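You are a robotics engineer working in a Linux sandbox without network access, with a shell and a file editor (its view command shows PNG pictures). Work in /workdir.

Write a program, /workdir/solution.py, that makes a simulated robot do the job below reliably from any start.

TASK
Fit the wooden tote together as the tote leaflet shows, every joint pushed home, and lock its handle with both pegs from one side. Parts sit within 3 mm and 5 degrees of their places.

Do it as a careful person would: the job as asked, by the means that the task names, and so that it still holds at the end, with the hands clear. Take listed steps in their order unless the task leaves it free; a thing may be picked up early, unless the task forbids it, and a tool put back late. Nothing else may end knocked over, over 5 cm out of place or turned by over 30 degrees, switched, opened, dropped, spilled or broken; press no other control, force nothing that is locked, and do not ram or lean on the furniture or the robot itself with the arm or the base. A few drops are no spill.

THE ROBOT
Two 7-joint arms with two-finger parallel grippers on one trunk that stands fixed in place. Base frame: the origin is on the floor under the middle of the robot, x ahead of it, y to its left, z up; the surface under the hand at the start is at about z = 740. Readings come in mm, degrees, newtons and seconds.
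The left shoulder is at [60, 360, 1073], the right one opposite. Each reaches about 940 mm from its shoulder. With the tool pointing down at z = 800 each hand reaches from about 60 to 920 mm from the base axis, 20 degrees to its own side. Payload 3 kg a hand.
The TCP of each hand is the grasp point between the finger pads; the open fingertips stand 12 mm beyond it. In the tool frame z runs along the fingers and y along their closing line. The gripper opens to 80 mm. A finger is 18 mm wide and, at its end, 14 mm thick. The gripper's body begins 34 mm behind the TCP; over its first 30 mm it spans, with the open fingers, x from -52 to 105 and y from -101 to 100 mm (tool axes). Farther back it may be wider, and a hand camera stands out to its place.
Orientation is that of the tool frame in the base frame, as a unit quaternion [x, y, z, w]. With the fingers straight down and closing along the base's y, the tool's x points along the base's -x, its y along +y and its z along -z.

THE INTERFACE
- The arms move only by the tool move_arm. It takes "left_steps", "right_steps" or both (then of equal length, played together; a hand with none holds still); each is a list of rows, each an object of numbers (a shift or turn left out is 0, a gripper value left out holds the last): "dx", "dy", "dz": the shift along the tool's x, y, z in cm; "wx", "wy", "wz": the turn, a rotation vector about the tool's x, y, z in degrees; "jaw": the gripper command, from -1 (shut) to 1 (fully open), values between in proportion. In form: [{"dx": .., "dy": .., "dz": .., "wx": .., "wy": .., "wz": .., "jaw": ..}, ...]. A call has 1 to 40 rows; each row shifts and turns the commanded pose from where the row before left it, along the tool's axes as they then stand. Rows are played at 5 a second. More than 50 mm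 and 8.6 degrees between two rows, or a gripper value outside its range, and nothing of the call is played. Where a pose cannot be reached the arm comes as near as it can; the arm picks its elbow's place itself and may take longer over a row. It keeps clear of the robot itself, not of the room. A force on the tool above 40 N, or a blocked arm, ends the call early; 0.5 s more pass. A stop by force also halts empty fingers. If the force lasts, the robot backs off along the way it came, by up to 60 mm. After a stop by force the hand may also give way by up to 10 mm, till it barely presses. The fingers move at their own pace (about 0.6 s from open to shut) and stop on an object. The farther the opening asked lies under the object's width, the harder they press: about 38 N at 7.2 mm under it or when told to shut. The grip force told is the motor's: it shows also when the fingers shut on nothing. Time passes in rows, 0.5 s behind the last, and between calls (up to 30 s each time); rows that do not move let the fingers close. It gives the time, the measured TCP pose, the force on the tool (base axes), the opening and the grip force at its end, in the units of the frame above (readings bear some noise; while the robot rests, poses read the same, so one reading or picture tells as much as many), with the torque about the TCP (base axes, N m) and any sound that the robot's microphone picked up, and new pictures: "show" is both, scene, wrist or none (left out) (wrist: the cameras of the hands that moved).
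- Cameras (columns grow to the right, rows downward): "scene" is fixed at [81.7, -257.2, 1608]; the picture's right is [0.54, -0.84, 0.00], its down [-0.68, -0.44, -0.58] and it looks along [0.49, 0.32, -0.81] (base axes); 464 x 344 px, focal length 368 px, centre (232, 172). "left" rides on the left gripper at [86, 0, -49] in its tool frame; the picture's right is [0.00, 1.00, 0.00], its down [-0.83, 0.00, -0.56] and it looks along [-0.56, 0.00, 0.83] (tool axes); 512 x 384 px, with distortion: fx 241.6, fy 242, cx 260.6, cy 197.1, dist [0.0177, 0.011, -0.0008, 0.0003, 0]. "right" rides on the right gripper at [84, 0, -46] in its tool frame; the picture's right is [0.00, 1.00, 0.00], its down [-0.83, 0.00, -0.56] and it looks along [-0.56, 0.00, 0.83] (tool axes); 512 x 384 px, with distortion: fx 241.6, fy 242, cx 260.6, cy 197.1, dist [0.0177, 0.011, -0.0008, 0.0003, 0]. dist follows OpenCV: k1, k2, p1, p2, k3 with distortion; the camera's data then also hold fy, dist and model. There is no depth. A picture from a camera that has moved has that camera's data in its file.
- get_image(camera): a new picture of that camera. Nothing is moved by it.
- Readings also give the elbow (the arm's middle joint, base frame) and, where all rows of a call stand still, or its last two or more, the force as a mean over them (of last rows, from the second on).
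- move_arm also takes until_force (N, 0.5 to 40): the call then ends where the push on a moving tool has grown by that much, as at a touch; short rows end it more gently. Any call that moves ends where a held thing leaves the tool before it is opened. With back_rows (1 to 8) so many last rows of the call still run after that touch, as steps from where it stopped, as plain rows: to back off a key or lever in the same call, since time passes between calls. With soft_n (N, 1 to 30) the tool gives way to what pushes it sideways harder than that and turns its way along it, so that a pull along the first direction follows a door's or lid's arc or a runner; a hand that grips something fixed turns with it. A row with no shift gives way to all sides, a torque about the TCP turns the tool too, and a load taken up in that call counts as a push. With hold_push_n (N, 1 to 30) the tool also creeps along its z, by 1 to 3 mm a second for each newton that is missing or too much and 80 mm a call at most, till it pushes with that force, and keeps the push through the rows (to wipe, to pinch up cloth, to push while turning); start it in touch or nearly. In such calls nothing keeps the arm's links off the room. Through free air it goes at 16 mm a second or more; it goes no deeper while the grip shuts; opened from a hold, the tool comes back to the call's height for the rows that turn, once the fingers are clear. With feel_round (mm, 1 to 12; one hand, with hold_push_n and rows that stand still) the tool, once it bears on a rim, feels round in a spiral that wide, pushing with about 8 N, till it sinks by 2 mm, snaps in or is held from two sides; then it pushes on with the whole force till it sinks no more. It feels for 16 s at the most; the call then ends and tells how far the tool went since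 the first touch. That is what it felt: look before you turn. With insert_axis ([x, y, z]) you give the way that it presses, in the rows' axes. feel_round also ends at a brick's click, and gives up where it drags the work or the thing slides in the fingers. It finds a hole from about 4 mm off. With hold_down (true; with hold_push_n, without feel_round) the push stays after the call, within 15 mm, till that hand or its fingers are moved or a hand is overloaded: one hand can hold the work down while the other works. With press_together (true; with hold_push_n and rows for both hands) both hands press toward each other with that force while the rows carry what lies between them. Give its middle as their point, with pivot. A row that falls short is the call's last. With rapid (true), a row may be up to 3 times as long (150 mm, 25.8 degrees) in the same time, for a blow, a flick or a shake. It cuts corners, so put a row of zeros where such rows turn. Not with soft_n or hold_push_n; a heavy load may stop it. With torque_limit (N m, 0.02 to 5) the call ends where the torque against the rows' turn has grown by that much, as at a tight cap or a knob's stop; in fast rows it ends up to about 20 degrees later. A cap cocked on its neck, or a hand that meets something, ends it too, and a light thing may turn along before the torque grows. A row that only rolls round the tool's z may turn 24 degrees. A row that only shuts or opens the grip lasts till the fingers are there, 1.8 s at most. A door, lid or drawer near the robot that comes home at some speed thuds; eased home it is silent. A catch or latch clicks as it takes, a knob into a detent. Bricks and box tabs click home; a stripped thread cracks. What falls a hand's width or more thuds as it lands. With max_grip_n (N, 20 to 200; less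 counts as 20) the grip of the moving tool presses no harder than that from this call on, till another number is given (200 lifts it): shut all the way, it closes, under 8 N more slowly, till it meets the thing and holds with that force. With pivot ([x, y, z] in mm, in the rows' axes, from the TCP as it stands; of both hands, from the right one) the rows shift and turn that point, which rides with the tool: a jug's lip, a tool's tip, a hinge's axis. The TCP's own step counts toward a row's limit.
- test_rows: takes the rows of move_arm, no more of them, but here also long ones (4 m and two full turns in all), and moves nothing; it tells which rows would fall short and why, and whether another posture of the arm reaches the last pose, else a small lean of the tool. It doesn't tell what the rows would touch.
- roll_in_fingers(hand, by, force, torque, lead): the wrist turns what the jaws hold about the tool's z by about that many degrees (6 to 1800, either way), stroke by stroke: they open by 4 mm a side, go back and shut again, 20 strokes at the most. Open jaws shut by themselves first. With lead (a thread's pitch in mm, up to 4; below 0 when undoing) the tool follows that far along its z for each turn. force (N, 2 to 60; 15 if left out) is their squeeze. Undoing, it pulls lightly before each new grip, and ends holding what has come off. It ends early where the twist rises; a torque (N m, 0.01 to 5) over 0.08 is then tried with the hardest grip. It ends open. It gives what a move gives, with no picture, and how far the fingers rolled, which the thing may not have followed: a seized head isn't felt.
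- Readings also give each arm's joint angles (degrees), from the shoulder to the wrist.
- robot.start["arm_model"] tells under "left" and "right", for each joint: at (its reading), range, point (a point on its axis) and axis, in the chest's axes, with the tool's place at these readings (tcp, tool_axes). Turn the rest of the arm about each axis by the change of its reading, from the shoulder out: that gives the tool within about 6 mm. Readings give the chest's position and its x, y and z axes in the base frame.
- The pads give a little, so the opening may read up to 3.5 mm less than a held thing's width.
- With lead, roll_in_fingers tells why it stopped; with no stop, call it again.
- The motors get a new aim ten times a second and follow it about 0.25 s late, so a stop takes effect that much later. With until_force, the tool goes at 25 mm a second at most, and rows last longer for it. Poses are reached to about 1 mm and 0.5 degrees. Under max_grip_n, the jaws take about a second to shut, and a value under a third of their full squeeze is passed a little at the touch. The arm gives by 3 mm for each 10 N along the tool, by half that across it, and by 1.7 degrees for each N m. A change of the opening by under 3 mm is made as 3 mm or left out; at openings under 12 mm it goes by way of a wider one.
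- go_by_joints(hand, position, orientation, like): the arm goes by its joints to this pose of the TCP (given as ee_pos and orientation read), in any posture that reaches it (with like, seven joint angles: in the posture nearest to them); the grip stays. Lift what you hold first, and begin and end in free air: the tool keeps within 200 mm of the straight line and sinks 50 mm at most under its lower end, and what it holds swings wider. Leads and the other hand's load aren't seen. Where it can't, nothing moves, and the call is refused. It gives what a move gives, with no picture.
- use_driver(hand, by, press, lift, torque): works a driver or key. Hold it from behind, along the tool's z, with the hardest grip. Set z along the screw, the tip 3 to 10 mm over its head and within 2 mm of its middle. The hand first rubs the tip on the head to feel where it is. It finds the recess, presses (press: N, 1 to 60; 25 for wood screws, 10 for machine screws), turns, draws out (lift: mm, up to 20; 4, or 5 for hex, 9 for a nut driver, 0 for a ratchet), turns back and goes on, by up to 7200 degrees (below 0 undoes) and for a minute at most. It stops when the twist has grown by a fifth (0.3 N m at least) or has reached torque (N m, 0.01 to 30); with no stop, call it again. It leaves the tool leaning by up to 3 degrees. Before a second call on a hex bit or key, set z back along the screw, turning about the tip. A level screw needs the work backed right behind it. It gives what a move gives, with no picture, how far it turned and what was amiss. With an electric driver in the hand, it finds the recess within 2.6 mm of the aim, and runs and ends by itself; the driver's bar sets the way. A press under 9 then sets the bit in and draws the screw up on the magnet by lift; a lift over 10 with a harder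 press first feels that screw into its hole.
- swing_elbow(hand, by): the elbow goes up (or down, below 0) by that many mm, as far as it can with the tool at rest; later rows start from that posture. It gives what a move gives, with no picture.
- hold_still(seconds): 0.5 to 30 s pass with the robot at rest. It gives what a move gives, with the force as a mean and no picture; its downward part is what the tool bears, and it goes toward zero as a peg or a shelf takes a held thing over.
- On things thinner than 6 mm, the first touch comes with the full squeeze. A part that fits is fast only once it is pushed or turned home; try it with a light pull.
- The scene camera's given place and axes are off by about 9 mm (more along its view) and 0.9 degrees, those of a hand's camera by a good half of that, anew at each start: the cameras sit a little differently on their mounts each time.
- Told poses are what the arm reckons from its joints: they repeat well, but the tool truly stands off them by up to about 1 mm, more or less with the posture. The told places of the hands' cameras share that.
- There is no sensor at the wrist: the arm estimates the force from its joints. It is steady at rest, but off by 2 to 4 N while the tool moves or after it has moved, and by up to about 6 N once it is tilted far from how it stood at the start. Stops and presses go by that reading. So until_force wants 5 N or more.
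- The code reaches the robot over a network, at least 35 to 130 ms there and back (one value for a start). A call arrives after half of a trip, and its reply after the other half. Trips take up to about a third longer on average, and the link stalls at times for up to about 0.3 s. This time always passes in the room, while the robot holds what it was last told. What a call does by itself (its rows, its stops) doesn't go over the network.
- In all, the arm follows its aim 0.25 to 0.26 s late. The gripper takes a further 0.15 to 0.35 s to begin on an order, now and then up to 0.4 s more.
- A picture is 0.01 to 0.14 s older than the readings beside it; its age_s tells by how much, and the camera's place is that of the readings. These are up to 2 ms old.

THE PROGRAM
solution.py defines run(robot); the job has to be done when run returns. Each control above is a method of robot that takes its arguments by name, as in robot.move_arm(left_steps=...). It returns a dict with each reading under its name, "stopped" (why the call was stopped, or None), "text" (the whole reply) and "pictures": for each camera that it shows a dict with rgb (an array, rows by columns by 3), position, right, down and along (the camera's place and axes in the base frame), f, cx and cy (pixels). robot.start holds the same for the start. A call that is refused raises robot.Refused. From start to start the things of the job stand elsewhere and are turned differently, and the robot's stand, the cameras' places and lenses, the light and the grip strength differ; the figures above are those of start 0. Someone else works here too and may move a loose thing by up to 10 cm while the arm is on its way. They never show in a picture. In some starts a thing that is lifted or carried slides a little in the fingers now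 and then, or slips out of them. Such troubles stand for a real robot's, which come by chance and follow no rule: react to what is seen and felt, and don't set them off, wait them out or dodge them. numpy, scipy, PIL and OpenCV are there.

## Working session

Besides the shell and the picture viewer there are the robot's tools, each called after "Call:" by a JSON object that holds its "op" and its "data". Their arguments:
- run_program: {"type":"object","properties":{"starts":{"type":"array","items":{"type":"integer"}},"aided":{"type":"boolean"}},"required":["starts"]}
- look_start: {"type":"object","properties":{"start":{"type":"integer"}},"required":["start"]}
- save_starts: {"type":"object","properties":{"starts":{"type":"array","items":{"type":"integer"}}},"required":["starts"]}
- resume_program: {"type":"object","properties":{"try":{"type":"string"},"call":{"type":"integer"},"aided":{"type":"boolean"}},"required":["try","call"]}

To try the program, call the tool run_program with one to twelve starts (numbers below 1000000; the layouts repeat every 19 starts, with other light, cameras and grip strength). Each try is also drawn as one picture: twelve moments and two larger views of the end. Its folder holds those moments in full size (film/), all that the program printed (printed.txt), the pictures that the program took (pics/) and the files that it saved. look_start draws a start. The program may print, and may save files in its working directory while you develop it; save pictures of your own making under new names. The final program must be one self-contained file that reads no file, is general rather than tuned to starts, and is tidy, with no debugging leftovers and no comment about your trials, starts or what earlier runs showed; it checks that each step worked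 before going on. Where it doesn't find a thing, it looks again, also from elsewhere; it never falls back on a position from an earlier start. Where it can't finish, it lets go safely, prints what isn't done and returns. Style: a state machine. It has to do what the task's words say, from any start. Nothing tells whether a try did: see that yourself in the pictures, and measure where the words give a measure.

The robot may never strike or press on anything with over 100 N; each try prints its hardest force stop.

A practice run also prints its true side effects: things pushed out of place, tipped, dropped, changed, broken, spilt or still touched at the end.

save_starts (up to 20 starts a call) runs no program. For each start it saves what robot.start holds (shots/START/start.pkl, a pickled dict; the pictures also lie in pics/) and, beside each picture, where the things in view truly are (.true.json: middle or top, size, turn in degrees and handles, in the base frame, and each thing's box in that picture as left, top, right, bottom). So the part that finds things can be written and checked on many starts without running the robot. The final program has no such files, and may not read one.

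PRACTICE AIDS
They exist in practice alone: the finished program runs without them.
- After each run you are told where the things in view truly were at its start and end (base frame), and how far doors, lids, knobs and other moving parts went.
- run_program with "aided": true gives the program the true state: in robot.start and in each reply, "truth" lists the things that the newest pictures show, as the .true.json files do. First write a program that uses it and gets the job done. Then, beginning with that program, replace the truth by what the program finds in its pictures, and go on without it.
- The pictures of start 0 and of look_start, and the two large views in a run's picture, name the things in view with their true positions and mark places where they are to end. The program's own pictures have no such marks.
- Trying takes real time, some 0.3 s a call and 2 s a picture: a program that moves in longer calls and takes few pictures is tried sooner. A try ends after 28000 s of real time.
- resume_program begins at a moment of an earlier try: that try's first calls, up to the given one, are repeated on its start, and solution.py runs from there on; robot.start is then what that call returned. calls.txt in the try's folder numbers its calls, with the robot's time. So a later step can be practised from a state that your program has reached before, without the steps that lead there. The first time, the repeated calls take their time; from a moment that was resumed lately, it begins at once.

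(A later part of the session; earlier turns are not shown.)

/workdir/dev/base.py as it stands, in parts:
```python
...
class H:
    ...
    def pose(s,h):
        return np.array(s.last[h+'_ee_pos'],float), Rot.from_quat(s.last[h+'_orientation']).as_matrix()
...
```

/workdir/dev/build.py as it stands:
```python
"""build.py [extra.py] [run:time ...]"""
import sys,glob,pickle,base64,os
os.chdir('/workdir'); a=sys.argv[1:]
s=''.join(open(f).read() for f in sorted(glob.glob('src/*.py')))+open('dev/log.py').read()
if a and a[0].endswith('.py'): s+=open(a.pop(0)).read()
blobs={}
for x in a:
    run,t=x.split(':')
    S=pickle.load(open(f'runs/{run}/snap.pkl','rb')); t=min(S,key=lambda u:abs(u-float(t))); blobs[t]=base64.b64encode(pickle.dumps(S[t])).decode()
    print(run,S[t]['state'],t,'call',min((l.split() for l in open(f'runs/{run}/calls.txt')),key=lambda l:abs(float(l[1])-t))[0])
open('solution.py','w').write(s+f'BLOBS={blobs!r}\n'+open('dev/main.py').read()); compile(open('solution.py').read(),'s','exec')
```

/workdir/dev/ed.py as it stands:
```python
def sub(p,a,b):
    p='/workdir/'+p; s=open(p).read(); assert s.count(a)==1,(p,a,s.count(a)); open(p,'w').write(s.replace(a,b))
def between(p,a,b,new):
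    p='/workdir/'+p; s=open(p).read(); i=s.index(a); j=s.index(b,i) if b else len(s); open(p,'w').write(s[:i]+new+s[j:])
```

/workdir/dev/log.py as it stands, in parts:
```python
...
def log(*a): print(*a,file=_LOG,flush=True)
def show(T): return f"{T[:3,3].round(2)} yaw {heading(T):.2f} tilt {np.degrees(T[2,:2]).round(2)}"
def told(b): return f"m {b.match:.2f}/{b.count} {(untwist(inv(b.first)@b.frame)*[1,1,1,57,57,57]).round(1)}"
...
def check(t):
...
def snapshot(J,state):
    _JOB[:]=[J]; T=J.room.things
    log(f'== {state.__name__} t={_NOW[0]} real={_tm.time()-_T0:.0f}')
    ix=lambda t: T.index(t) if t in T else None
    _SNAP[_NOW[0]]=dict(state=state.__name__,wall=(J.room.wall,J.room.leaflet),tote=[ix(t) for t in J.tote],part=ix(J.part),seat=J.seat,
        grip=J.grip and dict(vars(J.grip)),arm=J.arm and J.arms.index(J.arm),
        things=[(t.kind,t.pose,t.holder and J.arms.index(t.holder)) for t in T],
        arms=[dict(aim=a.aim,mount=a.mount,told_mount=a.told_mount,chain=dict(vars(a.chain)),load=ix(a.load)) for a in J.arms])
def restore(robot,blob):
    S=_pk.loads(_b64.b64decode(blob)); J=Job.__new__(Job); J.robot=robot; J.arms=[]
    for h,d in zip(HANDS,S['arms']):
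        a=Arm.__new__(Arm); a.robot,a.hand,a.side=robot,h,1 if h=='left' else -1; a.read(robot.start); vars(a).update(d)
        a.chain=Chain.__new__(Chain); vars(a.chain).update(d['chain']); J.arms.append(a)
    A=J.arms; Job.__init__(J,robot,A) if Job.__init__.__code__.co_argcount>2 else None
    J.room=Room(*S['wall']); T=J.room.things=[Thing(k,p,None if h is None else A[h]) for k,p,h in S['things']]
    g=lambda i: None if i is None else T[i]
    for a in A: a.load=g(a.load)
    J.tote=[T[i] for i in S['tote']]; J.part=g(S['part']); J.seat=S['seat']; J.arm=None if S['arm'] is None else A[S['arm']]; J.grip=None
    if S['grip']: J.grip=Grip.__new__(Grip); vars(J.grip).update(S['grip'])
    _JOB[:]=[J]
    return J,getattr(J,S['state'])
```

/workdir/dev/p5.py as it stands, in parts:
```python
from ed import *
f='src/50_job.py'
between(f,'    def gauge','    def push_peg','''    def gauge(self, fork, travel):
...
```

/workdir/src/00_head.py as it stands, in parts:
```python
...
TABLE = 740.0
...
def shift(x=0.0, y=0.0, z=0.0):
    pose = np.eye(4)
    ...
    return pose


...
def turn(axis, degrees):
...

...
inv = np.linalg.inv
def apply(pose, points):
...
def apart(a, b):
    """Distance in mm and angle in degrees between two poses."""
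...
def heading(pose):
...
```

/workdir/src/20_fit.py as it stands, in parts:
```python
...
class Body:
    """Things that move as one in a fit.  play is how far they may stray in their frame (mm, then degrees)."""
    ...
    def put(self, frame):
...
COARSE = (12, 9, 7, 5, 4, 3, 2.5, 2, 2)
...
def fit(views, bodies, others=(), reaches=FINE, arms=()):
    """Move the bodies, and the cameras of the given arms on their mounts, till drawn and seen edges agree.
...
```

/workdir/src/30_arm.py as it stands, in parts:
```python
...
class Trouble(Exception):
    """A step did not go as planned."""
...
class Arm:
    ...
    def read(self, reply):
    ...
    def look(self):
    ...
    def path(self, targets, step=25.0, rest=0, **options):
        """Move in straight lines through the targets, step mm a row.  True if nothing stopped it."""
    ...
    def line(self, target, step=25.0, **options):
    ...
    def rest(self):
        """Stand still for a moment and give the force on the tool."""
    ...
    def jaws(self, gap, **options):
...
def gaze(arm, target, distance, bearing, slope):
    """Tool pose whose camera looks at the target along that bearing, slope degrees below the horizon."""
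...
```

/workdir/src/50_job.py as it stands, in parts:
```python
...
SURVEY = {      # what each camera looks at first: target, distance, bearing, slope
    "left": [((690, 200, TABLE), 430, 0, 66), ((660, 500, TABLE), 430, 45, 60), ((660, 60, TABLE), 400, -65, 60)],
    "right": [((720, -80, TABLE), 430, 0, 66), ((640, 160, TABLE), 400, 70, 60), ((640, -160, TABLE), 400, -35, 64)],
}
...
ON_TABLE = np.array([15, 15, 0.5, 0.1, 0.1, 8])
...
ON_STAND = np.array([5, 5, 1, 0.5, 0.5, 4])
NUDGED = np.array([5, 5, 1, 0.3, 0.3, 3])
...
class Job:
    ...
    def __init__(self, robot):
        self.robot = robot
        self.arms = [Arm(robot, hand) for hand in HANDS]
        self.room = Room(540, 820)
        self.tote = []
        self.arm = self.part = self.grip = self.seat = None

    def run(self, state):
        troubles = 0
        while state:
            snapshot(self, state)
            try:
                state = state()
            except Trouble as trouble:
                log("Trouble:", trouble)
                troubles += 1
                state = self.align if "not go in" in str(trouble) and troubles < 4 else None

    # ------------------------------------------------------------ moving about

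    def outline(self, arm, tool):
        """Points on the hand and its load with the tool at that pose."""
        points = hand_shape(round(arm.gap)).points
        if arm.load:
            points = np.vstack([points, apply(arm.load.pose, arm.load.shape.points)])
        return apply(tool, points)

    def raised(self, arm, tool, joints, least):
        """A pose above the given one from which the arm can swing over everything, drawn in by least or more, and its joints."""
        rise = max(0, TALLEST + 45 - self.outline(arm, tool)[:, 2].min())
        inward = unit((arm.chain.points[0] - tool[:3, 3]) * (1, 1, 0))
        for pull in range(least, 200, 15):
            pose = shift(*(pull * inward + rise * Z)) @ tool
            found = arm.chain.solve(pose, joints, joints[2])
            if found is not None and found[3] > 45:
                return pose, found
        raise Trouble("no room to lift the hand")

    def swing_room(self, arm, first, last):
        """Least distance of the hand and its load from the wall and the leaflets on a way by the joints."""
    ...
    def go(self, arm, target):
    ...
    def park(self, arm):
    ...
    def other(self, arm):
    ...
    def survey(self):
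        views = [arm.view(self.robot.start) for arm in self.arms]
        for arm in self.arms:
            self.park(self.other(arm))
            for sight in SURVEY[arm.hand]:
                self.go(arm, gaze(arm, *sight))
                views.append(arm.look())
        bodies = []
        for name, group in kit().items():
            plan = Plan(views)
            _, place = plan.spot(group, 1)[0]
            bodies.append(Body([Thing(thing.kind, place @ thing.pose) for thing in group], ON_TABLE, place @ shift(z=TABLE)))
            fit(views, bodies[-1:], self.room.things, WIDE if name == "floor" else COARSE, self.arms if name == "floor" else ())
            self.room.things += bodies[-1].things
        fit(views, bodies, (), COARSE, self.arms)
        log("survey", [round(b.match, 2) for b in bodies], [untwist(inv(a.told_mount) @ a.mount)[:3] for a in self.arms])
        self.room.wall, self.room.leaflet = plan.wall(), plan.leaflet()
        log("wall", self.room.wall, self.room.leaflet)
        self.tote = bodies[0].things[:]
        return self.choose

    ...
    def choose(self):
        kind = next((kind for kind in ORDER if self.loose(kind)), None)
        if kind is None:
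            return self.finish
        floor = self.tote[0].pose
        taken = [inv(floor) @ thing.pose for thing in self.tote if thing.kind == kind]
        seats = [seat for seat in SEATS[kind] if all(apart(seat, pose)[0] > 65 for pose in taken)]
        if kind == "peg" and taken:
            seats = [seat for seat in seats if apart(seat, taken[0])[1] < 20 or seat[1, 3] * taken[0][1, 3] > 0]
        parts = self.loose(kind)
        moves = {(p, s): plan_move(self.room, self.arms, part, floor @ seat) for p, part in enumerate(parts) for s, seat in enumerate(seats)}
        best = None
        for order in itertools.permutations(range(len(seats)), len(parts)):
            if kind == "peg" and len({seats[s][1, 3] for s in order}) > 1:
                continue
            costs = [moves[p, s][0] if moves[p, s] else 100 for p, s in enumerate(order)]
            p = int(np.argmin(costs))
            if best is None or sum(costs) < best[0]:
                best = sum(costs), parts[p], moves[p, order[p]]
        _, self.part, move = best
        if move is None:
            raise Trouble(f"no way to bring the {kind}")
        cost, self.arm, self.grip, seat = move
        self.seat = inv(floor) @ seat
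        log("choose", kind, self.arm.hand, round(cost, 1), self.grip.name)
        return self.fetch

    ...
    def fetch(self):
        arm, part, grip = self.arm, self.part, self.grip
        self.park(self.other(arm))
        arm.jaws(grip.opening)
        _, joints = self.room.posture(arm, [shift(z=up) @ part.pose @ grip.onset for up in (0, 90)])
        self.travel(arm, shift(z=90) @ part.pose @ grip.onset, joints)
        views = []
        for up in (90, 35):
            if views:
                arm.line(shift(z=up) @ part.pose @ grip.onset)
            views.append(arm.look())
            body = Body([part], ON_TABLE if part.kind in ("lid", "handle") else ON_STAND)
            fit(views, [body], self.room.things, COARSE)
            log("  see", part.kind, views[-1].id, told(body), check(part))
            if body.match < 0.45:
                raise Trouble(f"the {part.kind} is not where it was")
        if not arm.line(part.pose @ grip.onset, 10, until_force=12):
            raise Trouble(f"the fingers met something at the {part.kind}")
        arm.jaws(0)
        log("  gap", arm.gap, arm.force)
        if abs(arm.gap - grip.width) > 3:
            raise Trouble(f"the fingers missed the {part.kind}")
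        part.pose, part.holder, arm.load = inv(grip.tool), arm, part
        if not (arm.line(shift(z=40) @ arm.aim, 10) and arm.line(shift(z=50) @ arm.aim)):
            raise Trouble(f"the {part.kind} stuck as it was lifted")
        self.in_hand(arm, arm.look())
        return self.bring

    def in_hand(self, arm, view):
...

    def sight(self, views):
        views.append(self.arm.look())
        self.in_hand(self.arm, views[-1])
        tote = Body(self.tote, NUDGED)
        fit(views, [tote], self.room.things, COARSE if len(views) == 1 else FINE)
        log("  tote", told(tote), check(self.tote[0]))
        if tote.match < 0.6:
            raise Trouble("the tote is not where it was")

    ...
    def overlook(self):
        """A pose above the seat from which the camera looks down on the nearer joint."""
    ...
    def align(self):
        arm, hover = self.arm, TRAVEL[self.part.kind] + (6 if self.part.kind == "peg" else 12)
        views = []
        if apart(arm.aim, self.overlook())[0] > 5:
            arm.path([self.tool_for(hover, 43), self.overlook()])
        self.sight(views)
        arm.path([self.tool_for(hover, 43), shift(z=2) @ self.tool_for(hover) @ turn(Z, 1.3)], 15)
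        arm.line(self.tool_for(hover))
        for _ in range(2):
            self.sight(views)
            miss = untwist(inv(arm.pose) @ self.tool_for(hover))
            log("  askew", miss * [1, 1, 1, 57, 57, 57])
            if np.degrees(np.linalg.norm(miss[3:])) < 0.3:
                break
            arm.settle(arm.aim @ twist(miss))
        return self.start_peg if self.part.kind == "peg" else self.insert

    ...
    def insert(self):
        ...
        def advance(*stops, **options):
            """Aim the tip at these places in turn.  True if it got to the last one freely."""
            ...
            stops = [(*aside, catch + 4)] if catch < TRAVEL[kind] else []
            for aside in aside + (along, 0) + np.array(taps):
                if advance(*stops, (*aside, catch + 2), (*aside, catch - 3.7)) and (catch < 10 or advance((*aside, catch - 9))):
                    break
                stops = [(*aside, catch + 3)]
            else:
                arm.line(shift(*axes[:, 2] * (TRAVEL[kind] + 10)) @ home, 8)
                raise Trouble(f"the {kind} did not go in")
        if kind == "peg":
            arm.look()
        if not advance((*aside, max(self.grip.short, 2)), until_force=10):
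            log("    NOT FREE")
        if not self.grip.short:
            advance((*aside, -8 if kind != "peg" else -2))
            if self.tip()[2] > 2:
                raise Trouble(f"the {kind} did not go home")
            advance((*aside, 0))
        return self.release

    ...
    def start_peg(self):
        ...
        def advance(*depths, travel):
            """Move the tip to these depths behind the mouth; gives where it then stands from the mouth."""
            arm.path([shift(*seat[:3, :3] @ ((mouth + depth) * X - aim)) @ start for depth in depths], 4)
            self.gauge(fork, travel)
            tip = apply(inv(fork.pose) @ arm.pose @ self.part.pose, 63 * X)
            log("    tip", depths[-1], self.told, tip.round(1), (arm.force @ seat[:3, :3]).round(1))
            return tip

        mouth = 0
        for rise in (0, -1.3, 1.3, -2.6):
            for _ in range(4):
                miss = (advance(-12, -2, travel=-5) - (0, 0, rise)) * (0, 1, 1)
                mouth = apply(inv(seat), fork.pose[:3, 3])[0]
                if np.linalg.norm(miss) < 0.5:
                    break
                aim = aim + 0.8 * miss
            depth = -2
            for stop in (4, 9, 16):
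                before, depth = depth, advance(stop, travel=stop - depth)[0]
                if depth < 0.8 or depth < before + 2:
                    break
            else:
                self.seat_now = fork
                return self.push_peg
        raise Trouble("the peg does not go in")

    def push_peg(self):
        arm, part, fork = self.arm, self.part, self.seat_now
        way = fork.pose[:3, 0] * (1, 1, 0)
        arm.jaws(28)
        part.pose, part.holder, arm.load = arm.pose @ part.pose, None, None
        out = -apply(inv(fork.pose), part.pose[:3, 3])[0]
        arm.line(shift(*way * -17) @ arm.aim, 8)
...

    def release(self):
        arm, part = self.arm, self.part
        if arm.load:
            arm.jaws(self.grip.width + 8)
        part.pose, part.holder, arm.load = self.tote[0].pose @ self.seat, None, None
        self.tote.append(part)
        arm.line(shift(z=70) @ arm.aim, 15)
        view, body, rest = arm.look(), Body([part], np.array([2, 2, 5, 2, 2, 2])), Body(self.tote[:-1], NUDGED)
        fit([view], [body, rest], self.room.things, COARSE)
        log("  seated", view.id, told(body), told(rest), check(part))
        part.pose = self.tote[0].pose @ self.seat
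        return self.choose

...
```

```bash
cd /workdir; cat dev/lib.py dev/t5.py dev/ed.py dev/brief.py dev/t7.py dev/crop.py; ls runs | tail -20; ls shots | head -30; ls start0/pics; cat dev/main.py
```

```text
import glob, pickle, sys, time
exec(''.join(open(f).read() for f in sorted(glob.glob('/workdir/src/*.py'))))
from mont import grid
np.set_printoptions(precision=2,suppress=True,linewidth=200)
_A=np.radians(34.23)
M0=np.eye(4); M0[:3,:3]=np.array([[0,1,0],[-np.cos(_A),0,-np.sin(_A)],[-np.sin(_A),0,np.cos(_A)]]).T; M0[:3,3]=86,0,-49.3
class FakeArm:
    def __init__(s,name): s.name=name; s.mount=M0.copy(); s.told_mount=M0.copy(); s.pose=np.eye(4)
def oldviews(path,arms):
    out=[]
    for d in pickle.load(open(path,'rb')):
        if 'tcp' not in d: out.append(None); continue
        p=d['pictures'][d['cam']]; u,_,vt=np.linalg.svd(np.array([p['right'],p['down'],p['along']]).T)
        T=np.eye(4); T[:3,:3]=u@vt@M0[:3,:3].T; T[:3,3]=d['tcp'][0]
        gap=d['last'][d['cam']+'_finger_gap'] if 'last' in d else 80
        v=View(arms[d['cam']],p,T,gap); v.d=d; out.append(v)
    return out
def draw(view,things,k=2,others=None,label=None):
    im=cv2.resize(view.rgb[:,:,::-1],None,fx=k,fy=k,interpolation=cv2.INTER_CUBIC)
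    tones=view.tones
    for t in things:
        P,W=visible_edges(view,t,list(things)+list(others or []))
        if not len(P): continue
        T=t.place(view); uv=view.project(apply(T,P))[0]; al=view.project(apply(T,P+W))[0]-uv
        off,c=find_edges(tones,uv,unit(al)[:,::-1]*(-1,1),2)
        for p,o,cc in zip(uv,off,c):
            col=(0,255,0) if abs(o)<0.6 and cc>3 else ((255,255,0) if cc<=3 else (255,0,255))
            cv2.circle(im,tuple((((p+.5)*k-.5)*16).astype(int)),14 if k>1 else 8,col,-1,cv2.LINE_AA,4)
    if label: cv2.putText(im,label,(5,18),0,0.55,(0,0,255),2)
    return im
def rect(v,T,w,h,k=6,plane='xz',gain=1.0):
    from v0 import ticks
    a,b=np.meshgrid(np.arange(-w*k,w*k+1)/k,np.arange(h[1]*k,h[0]*k-1,-1)/k)
    P=np.zeros((a.size,3)); P[:,'xyz'.index(plane[0])]=a.ravel(); P[:,'xyz'.index(plane[1])]=b.ravel()
    uv=v.pixels(apply(inv(v.camera)@T,P)).reshape(*a.shape,2).astype(np.float32)
    return ticks(cv2.remap(v.rgb[:,:,::-1].copy(),uv[...,0],uv[...,1],cv2.INTER_CUBIC),w,h,k,gain)
def at(x,y,z,yaw): return shift(x,y,z)@turn(Z,yaw)
def show(T): return f"{T[:3,3].round(2)} yaw {heading(T):.2f} tilt {np.degrees(T[2,:2]).round(2)}"

def load(path):
    D=pickle.load(open(path+'/views.pkl','rb')); arms={}; V=[]
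    for d in D:
        if d['hand'] not in arms:
            a=arms[d['hand']]=FakeArm(d['hand']); a.hand=d['hand']; a.told_mount=d['told']; a.mount=d['told'].copy()
        if d['picture']['rgb'].ndim<3: d['picture']['rgb']=cv2.imdecode(d['picture']['rgb'],1)
        v=View(arms[d['hand']],d['picture'],d['tool'],d['gap']); v.d=d; V.append(v)
    return V,arms
def sheet(V,n=4,k=1.0,path='/workdir/tmp/m.png'):
    ims=[]
    for i,v in enumerate(V):
        im=cv2.resize(v.rgb[:,:,::-1],None,fx=k,fy=k,interpolation=cv2.INTER_AREA if k<1 else cv2.INTER_CUBIC); cv2.putText(im,str(i),(5,18),0,.6,(0,0,255),2); ims.append(im)
    cv2.imwrite(path,grid(ims,n))
def ortho(V,z=740,xs=(250,1200),ys=(-600,950),res=2.5):
    gx,gy=np.meshgrid(np.arange(xs[1],xs[0],-res),np.arange(ys[1],ys[0],-res),indexing='ij')
    P=np.c_[gx.ravel(),gy.ravel(),np.full(gx.size,z)]
    out=np.zeros((gx.size,3),np.uint8); best=np.full(gx.size,-1.)
    for v in V:
        uv,ok=v.project(P); q=unit(v.camera[:3,3]-P)[:,2]*ok
        m=ok&(q>best); best[m]=q[m]; i=uv[m].round().astype(int); out[m]=v.rgb[i[:,1],i[:,0],::-1]
    im=out.reshape(*gx.shape,3).copy()
    for x in range(300,1200,100): cv2.putText(im,str(x),(0,int((xs[1]-x)/res)+4),0,.35,(0,255,255),1); cv2.line(im,(28,int((xs[1]-x)/res)),(im.shape[1],int((xs[1]-x)/res)),(0,160,160),1) if x%200==0 else 0
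    for y in range(-400,1000,200): cv2.putText(im,str(y),(int((ys[1]-y)/res)-10,im.shape[0]-4),0,.35,(0,255,255),1); cv2.line(im,(int((ys[1]-y)/res),0),(int((ys[1]-y)/res),im.shape[0]-15),(0,160,160),1)
    return im
import json
def truth(s):
    out={}
    for f in glob.glob(f'/workdir/shots/{s%19}/pics/*.true.json'):
        for t in json.load(open(f))['things']: out[(t['name'],tuple(t['centre']))]=t
    return list(out.values())
def true_scene(s):
    """Room built from the saved truth and survey fits."""
    T=truth(s); th=[]; g=lambda n:[t for t in T if t['name']==n]
    for n,k,z in (('tote floor','floor',758),('tote end','end',760),('tote side','side',760),('tote divider','divider',760),('tote lid','lid',746),('tote handle','handle',755)):
        for t in g(n): th.append(Thing(k,at(*t['centre'][:2],z,t['yaw']+(90 if k=='lid' else 0))))
    for t in g('locking peg'): th.append(Thing('peg',at(*t['centre'][:2],760,t['yaw']-90)@shift(-24)))
    of=lambda k:[t for t in th if t.kind==k]
    d=max(of('divider'),key=lambda t:t.pose[1,3]); th.append(Thing('long stand',d.pose@shift(0,27,-20)))
    d=of('side'); T0=d[0].pose.copy(); T0[:3,3]=(d[0].pose[:3,3]+d[1].pose[:3,3])/2; th.append(Thing('short stand',T0@shift(z=-20)))
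    d=of('peg'); T0=d[0].pose.copy(); T0[:3,3]=(d[0].pose[:3,3]+d[1].pose[:3,3])/2; th.append(Thing('peg rest',T0@shift(27,0,-20)))
    w=max((t['centre'] for t in g('wing nut')),key=lambda c:c[1])
    r=Room(w[1]+1030,w[0]+288); r.things=th; return r
def fake_arms():
    st=pickle.load(open('/workdir/shots/0/start.pkl','rb')); A=[]
    for h in HANDS:
        a=FakeArm(h); a.hand=h; a.chain=Chain(st,h); A.append(a)
    return A
from lib import *
A=fake_arms()
for s in range(19):
    r=true_scene(s)
    t0=time.time(); floor=r.things[0]; line=f'{s:2d}'
    for k in ORDER:
        parts=[t for t in r.things if t.kind==k]; seats=[floor.pose@x for x in SEATS[k]]
        groups=[seats[:2],seats[2:]] if k=='peg' else [seats]
        opts=[]
        for g in groups:
            for perm in itertools.permutations(g):
                ms=[plan_move(r,A,p,x) for p,x in zip(parts,perm)]; opts.append((sum(m[0] if m else 100 for m in ms),ms,perm))
        _,ms,perm=min(opts,key=lambda o:o[0])
        for p,m,x in zip(parts,ms,perm):
            if not m: line+=f' | {k} NONE'; p.pose=x; continue
            c,arm,grip,seat,short=m; n=grip.name; p.pose=seat
            if c>4.5: line+=f' | {k[0]}{arm.hand[0].upper()} {c:.1f} {n[0][0]:.0f},{n[2]}'+(f',{n[3]},{n[4]}' if n[3] or n[4] else '')+(f' s{short}' if short else '')
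    print(line,f'{time.time()-t0:.0f}s')
def sub(p,a,b):
    p='/workdir/'+p; s=open(p).read(); assert s.count(a)==1,(p,a,s.count(a)); open(p,'w').write(s.replace(a,b))
def between(p,a,b,new):
    p='/workdir/'+p; s=open(p).read(); i=s.index(a); j=s.index(b,i) if b else len(s); open(p,'w').write(s[:i]+new+s[j:])
import sys,re,glob
for d in sorted(glob.glob(f'/workdir/runs/{sys.argv[1]}*')):
    print('#',d.split('/')[-1]); pat=sys.argv[2] if len(sys.argv)>2 else 'choose |Trouble|Error|STOP|SOUND|END|NOT'
    for l in open(d+'/log.txt'):
        if re.search(pat,l) and not l.startswith('== choose'): print(l.rstrip()[:170])
from lib import *
def pic(run,i,k=2):
    V,A=load('/workdir/runs/'+run); v=V[i]; v.arm.mount=v.d['mount']; T=[Thing(k_,p) for k_,p in v.d['things']]
    return draw(v,T,k,label=f'{run} {i}')
if __name__=='__main__': cv2.imwrite('../tmp/m.png',grid([pic(a.split(':')[0],int(a.split(':')[1]),float(sys.argv[2])) for a in sys.argv[3:]],int(sys.argv[1])))
import sys; sys.path.insert(0,'/workdir/dev')
from lib import *
V,A=load('/workdir/runs/'+sys.argv[1]); ims=[]
x0,x1,y0,y1=map(int,sys.argv[2].split(',')); k=float(sys.argv[3])
for i in map(int,sys.argv[5:]):
    im=cv2.resize(V[i].rgb[y0:y1,x0:x1,::-1],None,fx=k,fy=k,interpolation=cv2.INTER_CUBIC); cv2.putText(im,str(i),(5,18),0,.6,(0,0,255),2); ims.append(im)
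cv2.imwrite('/workdir/tmp/m.png',grid(ims,int(sys.argv[4])))
019_start10
019_start11
019_start2
019_start4
019_start6
019_start7
019_start9
020_start2
021_start2
022_start2
023_start2
024_start2
025_start2
026_start2
027_start2
028_start2
029_start2
030_start2
031_start2
032_start2
0
1
10
11
12
13
14
15
16
17
18
2
3
4
5
6
7
8
9
000_left.json
000_left.png
000_right.json
000_right.png
000_scene.json
000_scene.png
def run(robot):
    try:
        if robot.start['time_s']>1: J,st=restore(robot,BLOBS[min(BLOBS,key=lambda t:abs(t-robot.start['time_s']))])
        else: J=Job(robot); st=J.survey
        if 'experiment' in globals(): experiment(J,st)
        else: J.run(st)
    except Exception: log(_tb.format_exc())
    log('END',_NOW[0]); dump()
```

View /workdir/start0/pics/000_scene.png

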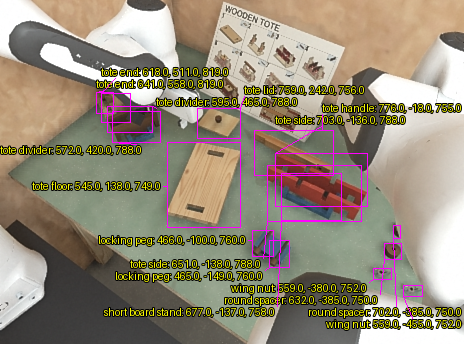

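```bash
cd /workdir; grep -E "tip|pushed|==" runs/032_start2/log.txt | cut -c1-150 | head -50; cd dev; python t7.py 3 0.8 032_start2:5 032_start2:8 032_start2:14
```

```text
== fetch t=486.7 real=1
== bring t=506.0 real=12
== align t=511.7 real=17
== start_peg t=520.6 real=25
    tip -2 6 0.95 [ 0.3 -1.4 -1.7] [-2.7  1.6  0.9] [-0.   0.1  0. ]
    tip -2 7 0.93 [ 0.4 -1.4 -1.6] [-3.   0.6  0.7] [0.4 0.  0.4]
    tip -2 8 0.96 [ 0.3 -1.5 -1.6] [-3.3  0.4 -0.6] [-0.9 -0.1  0.1]
    tip -2 9 0.93 [ 0.3 -1.3 -1.8] [-3.2 -0.5 -0.3] [-0.6 -0.1  1.6]
    tip 4 10 0.97 [ 0.6 -1.4 -1.8] [ 2.4  0.6 -0.2] [ 0.1 -0.3  1.9]
    tip 9 11 0.96 [ 0.8 -1.6 -2. ] [ 7.6  0.4 -0.2] [-1.1  0.7  2.5]
    tip 16 12 0.85 [ 0.7 -1.3 -2.4] [14.5  0.6 -0.5] [0.1 1.4 1.8]
== push_peg t=538.3 real=44
    pushed 40 13 0.88 [ 1.  -1.4 -1.7] 0.52 49 [-49.1  -0.1  -0.5   0.    1.4   0. ] [-1.4 -0.8  2.5]
    pushed 30 14 0.92 [ 1.1 -1.3 -2.2] 0.5 64 [-30.5  -0.   -0.8   0.   -0.2  -0.8] [ 0.4 -0.8  1.4]
    pushed 18 15 0.90 [ 1.  -1.1 -2.1] 0.41 35 [-15.9  -0.1  -1.    0.   -0.5   0.1] [-0.6 -0.1  2.5]
    pushed 8 16 0.92 [ 1.2 -1.1 -1.8] 0.12 16 [-10.5   0.5  -0.   -0.   -0.   -0.4] [-2.   0.1  3. ]
    pushed 0 17 0.76 [ 1.2 -1.5 -1.8] 0.66 29 [ 0.3  0.  -0.2  0.  -1.6  0.2] [-1.9  1.5  1.6]
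    pushed -2 18 0.74 [ 2.4 -1.4 -1.5] 0.66 29 [ 0.9  0.1 -0.2  0.  -1.3  0. ] [-3.7  0.   1.3]
== release t=557.9 real=66
== choose t=560.7 real=68
== fetch t=560.7 real=68
== bring t=578.3 real=80
== align t=584.6 real=86
== start_peg t=593.5 real=95
    tip -2 26 1.00 [ 0.7 -0.1  1. ] [-2.3  0.2 -1. ] [ 0.7 -0.   2. ]
    tip -2 27 1.00 [ 0.6 -0.3  1. ] [-1.7  0.   0.2] [-0.8 -1.1  1.6]
    tip 4 28 0.97 [ 1.  -0.3  1. ] [4.3 0.6 0.1] [-0.9  0.   1.3]
    tip 9 29 0.77 [ 1.  -0.4  0.3] [9.4 0.5 0.8] [-1.   1.2  0. ]
    tip 16 30 0.86 [ 1.4 -0.3  0.1] [16.6  0.1  0.6] [-1.2  0.7  1.5]
== push_peg t=605.4 real=107
    pushed 40 31 0.93 [5.8 0.5 0.6] 0.86 53 [-43.5  -1.2  -1.3  -0.   -0.4   1.5] [-2.7 -0.8  2. ]
    pushed 30 32 0.89 [7.4 1.1 0.6] 0.55 65 [-34.9  -0.7  -1.   -0.   -0.3   0.4] [-0.6 -0.5  2. ]
    pushed 18 33 0.74 [6.5 1.2 0.5] 0.68 60 [-23.3  -0.4  -0.9  -0.   -0.4   0.2] [-1.9  0.2  1.4]
    pushed 8 34 0.89 [7.4 1.1 0.8] 0.28 33 [-16.3  -0.1   0.4   0.   -0.    0.1] [-1.2 -1.1  2.4]
    pushed 0 35 0.94 [7.1 1.1 0.7] 0.1 10 [-0.  -0.2  0.   0.  -0.1 -0.5] [-0.5 -0.3  2.3]
    pushed -2 36 0.86 [7.2 1.1 0.8] 0.17 12 [ 2.7  0.1 -0.3  0.   1.   0.5] [ 0.8 -0.   2.6]
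== release t=624.5 real=126
== choose t=627.1 real=127
== finish t=627.1 real=127
```

View /workdir/tmp/m.png

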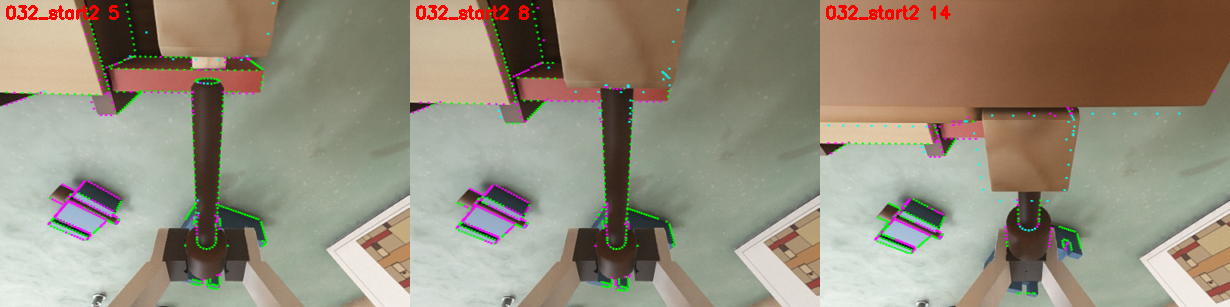

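```bash
cd /workdir; cp -r src tmp/src_bak2; cat > /tmp/e.py <<'EOF'
import sys; sys.path.insert(0,'/workdir/dev')
from ed import *
J='src/50_job.py'
sub(J,"self.arm = self.part = self.grip = self.seat = None","self.arm = self.part = self.grip = self.seat = self.short = None")
sub(J,"cost, self.arm, self.grip, seat = move","cost, self.arm, self.grip, seat, self.short = move")
sub(J,"round(cost, 1), self.grip.name)","round(cost, 1), self.grip.name, self.short)")
sub(J,"max(self.grip.short, 2)","max(self.short, 2)")
sub(J,"if not self.grip.short:","if not self.short:")
sub(J,'''    def sight(self, views):
        views.append(self.arm.look())
        self.in_hand(self.arm, views[-1])
        tote = Body(self.tote, NUDGED)
''','''    def level_tote(self):
        """The tote as a body to be fitted, set level on the table."""
        floor = self.tote[0].pose
        tote = Body(self.tote, NUDGED)
        tote.first = shift(*floor[:2, 3], TABLE + 18) @ turn(Z, heading(floor))
        tote.put(tote.first)
        return tote

    def sight(self, views, tote):
        views.append(self.arm.look())
        self.in_hand(self.arm, views[-1])
''')
sub(J,'''        views = []
        if apart(arm.aim, self.overlook())[0] > 5:''','''        views, tote = [], self.level_tote()
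        if apart(arm.aim, self.overlook())[0] > 5:''')
s=open('/workdir/'+J).read().replace("self.sight(views)","self.sight(views, tote)"); open('/workdir/'+J,'w').write(s)
sub(J,'''        if kind == "peg":
            arm.look()
''','')
sub(J,'''(*aside, -8 if kind != "peg" else -2)''','(*aside, -8)')
between(J,'''        mouth = 0
        for rise''','''    def release(self):''','''        mouth = 0
        for rise in (0, -1.3, 1.3, -2.6):
            for _ in range(4):
                miss = (advance(-12, -2, travel=-5) - (0, 0, rise)) * (0, 1, 1)
                mouth = apply(inv(seat), fork.pose[:3, 3])[0]
                if np.linalg.norm(miss) < 0.5:
                    break
                aim = aim + 0.8 * miss
            depth = -2
            for stop in (4, 9, 17, 26, 35, 44, 54, 64.5):
                before, depth = depth, advance(stop, travel=stop - depth)[0]
                mouth = apply(inv(seat), fork.pose[:3, 3])[0]
                if depth > 62.3:
                    return self.release
                if depth < 0.8 or depth < before + 2:
                    break
            else:
                depth = advance(65, travel=3)[0]
                if depth > 61.5:
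                    return self.release
            log("    PEG BLOCKED", depth)
        raise Trouble("the peg does not go in")

''')
sub(J,'''                log("Trouble:", trouble)
                troubles += 1
                state = self.align if "not go in" in str(trouble) and troubles < 4 else None
''','''                log("Trouble:", trouble)
                troubles += 1
                state = self.recover if troubles < 6 else None

    def recover(self):
        arm, part = self.arm, self.part
        arm.rest()
        if arm.load and arm.gap > self.grip.width - 4:
            arm.line(shift(z=60) @ arm.aim)
            return self.bring
        log("LOST", part.kind, show(arm.pose), "from", show(self.origin))
        arm.jaws(80)
        if part.holder:
            part.pose, part.holder, arm.load = self.origin, None, None
        views = []
        for arm in self.arms:
            self.park(self.other(arm))
            for sight in SURVEY[arm.hand]:
                self.go(arm, gaze(arm, *sight))
                views.append(arm.look())
        body = Body([part], ON_TABLE if part.kind in ("lid", "handle") else ON_STAND)
        fit(views, [body], self.room.things, COARSE)
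        log("REFIT", views[0].id, told(body), check(part))
        return self.choose if body.match > 0.65 else None
''')
sub(J,'''        self.park(self.other(arm))
        arm.jaws(grip.opening)''','''        self.origin = part.pose
        self.park(self.other(arm))
        arm.jaws(grip.opening)''')
sub('dev/log.py',"seat=J.seat,","seat=J.seat,short=J.short,origin=getattr(J,'origin',None),")
sub('dev/log.py',"J.seat=S['seat'];","J.seat=S['seat']; J.short=S.get('short',0); J.origin=S.get('origin');")
EOF
python /tmp/e.py; python dev/build.py 025_start2:486.7
```

```text
025_start2 fetch 486.7 call 326
```

Call:
{"op": "resume_program", "data": {"try": "runs/025_start2", "call": 326, "aided": true}}

```text
start 2: the program ran to its end; ended at 610 s after 90 calls; force stops 0; side effects: none; picture: runs/033_start2/film.png
truly, at the start (base frame, mm): tote floor middle [440.0, 216.0, 749.0], turned 27.0 degrees; tote end middle [607.0, 651.0, 819.0], turned -21.0 degrees; tote side middle [644.0, -5.0, 788.0], turned -88.0 degrees; tote divider middle [570.0, 554.0, 788.0], turned -21.0 degrees; locking peg middle [496.0, 10.0, 760.0], turned 74.0 degrees; tote end middle [589.0, 603.0, 819.0], turned -21.0 degrees; tote side middle [696.0, -4.0, 788.0], turned -88.0 degrees; tote divider middle [552.0, 508.0, 788.0], turned -21.0 degrees; locking peg middle [482.0, -37.0, 760.0], turned 74.0 degrees; tote lid middle [736.0, 364.0, 756.0], turned -28.0 degrees; tote handle middle [761.0, 24.0, 755.0], turned -93.0 degrees; wing nut middle [559.0, -280.0, 752.0], turned 110.0 degrees; round spacer middle [632.0, -285.0, 750.0], turned 90.0 degrees; round spacer middle [702.0, -285.0, 750.0], turned 90.0 degrees; peg rest middle [492.0, -15.0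, 750.0], turned -106.0 degrees; wing nut middle [559.0, -355.0, 752.0], turned 110.0 degrees
truly, at the end (base frame, mm): tote floor middle [439.0, 216.0, 749.0], turned 27.0 degrees; tote end middle [350.0, 170.0, 817.0], turned 117.0 degrees; tote side middle [462.0, 172.0, 786.0], turned 27.0 degrees; tote divider middle [406.0, 199.0, 786.0], turned -63.0 degrees; locking peg middle [354.0, 164.0, 877.0], turned -153.0 degrees; tote end middle [528.0, 263.0, 817.0], turned 117.0 degrees; tote side middle [416.0, 261.0, 786.0], turned -153.0 degrees; tote divider middle [473.0, 234.0, 786.0], turned -63.0 degrees; locking peg middle [531.0, 257.0, 877.0], turned -153.0 degrees; tote lid middle [439.0, 217.0, 824.0], turned 27.0 degrees; tote handle middle [440.0, 216.0, 878.0], turned 28.0 degrees
```

```bash
cd /workdir; grep -E "tip|BLOCK|Troub|seated" runs/033_start2/log.txt | cut -c1-130 | head -40; python dev/build.py
```

```text
    tip -2 6 0.97 [-0.2 -0.7 -1.6] [-3.2  0.4  0.9] [-1.7  1.7  2.6]
    tip -2 7 0.94 [-0.2 -0.5 -1.6] [-3.5 -0.1  0.3] [-0.2  0.5  2. ]
    tip 4 8 0.95 [-0.3 -0.4 -1.5] [ 2.9  0.1 -0.5] [0.3 0.8 1.2]
    tip 9 9 0.70 [-1.8 -0.8 -1. ] [ 9.7  0.3 -0.8] [-0.5  0.7 -0.8]
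    tip 17 10 0.82 [ 0.2 -0.4 -1.9] [14.   0.3 -0.2] [-0.2  0.5  0.5]
    tip 26 11 0.81 [ 0.8 -0.8 -1.7] [24.7  0.  -0.8] [-0.9  0.7  1.7]
    tip 35 12 0.92 [ 0.3 -0.4 -1.5] [34.5  0.3 -0.5] [0.1 0.9 2. ]
    tip 44 13 0.87 [ 0.9 -0.5 -1.3] [43.2  0.4 -0.7] [-1.1 -1.1  0.7]
    tip 54 14 0.87 [-0.4 -0.6 -2.1] [54.9  0.5 -0.8] [-0.9 -0.1  1.2]
    tip 64.5 15 0.86 [-0.5 -0.5 -2. ] [63.9  0.2  0.3] [-1.1  0.2 -0. ]
  seated 16 m 0.88/24 [ 0.5  0.  -2.9 -0.   1.  -0.3] m 0.80/613 [ 0.  -0.  -0.4 -0.  -0.1  0.1] true-est [-0.4  0.5  1.8]
    tip -2 23 0.97 [ 0.5 -0.3  0.6] [-2.5 -0.1 -0.7] [-0.6 -0.4  3. ]
    tip -2 24 0.97 [ 0.4 -0.1  0.6] [-2.1  0.2  0.4] [-1.2 -1.1  2.7]
    tip 4 25 0.95 [ 0.7 -0.2  0.7] [3.5 0.2 0.4] [-0.2 -1.1  1.7]
    tip 9 26 0.78 [ 0.4 -0.4  0.1] [ 9.3 -0.1  0.6] [ 0.9 -0.6  2.7]
    tip 17 27 0.84 [ 0.9 -0.4 -0. ] [16.4  0.1  0.5] [ 0.7 -0.8  1.2]
    tip 26 28 0.83 [ 1.1 -0.1  0. ] [25.6  0.1 -0.2] [-1.8  0.2  0.1]
    tip 35 29 0.92 [1.1 0.  0.5] [34.7  0.2 -0.1] [-1.1 -0.3  0.9]
    tip 44 30 0.92 [ 1.4 -0.3  1.3] [43.2 -0.2  1.6] [-3.1 -0.5 -0.2]
    tip 54 31 0.83 [0.6 0.  0.9] [54.   0.1  1.5] [-2.3 -0.1  1.7]
    tip 64.5 32 0.84 [0.6 0.  1.1] [63.5 -0.1 -1. ] [-0.7 -0.1  0.8]
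  seated 33 m 0.75/28 [ 0.3  0.3 -0.7  0.   1.2 -0.6] m 0.73/500 [ 0.5 -0.6  0.8 -0.2 -0.3  0. ] true-est [0.1 0.4 0.9]
```

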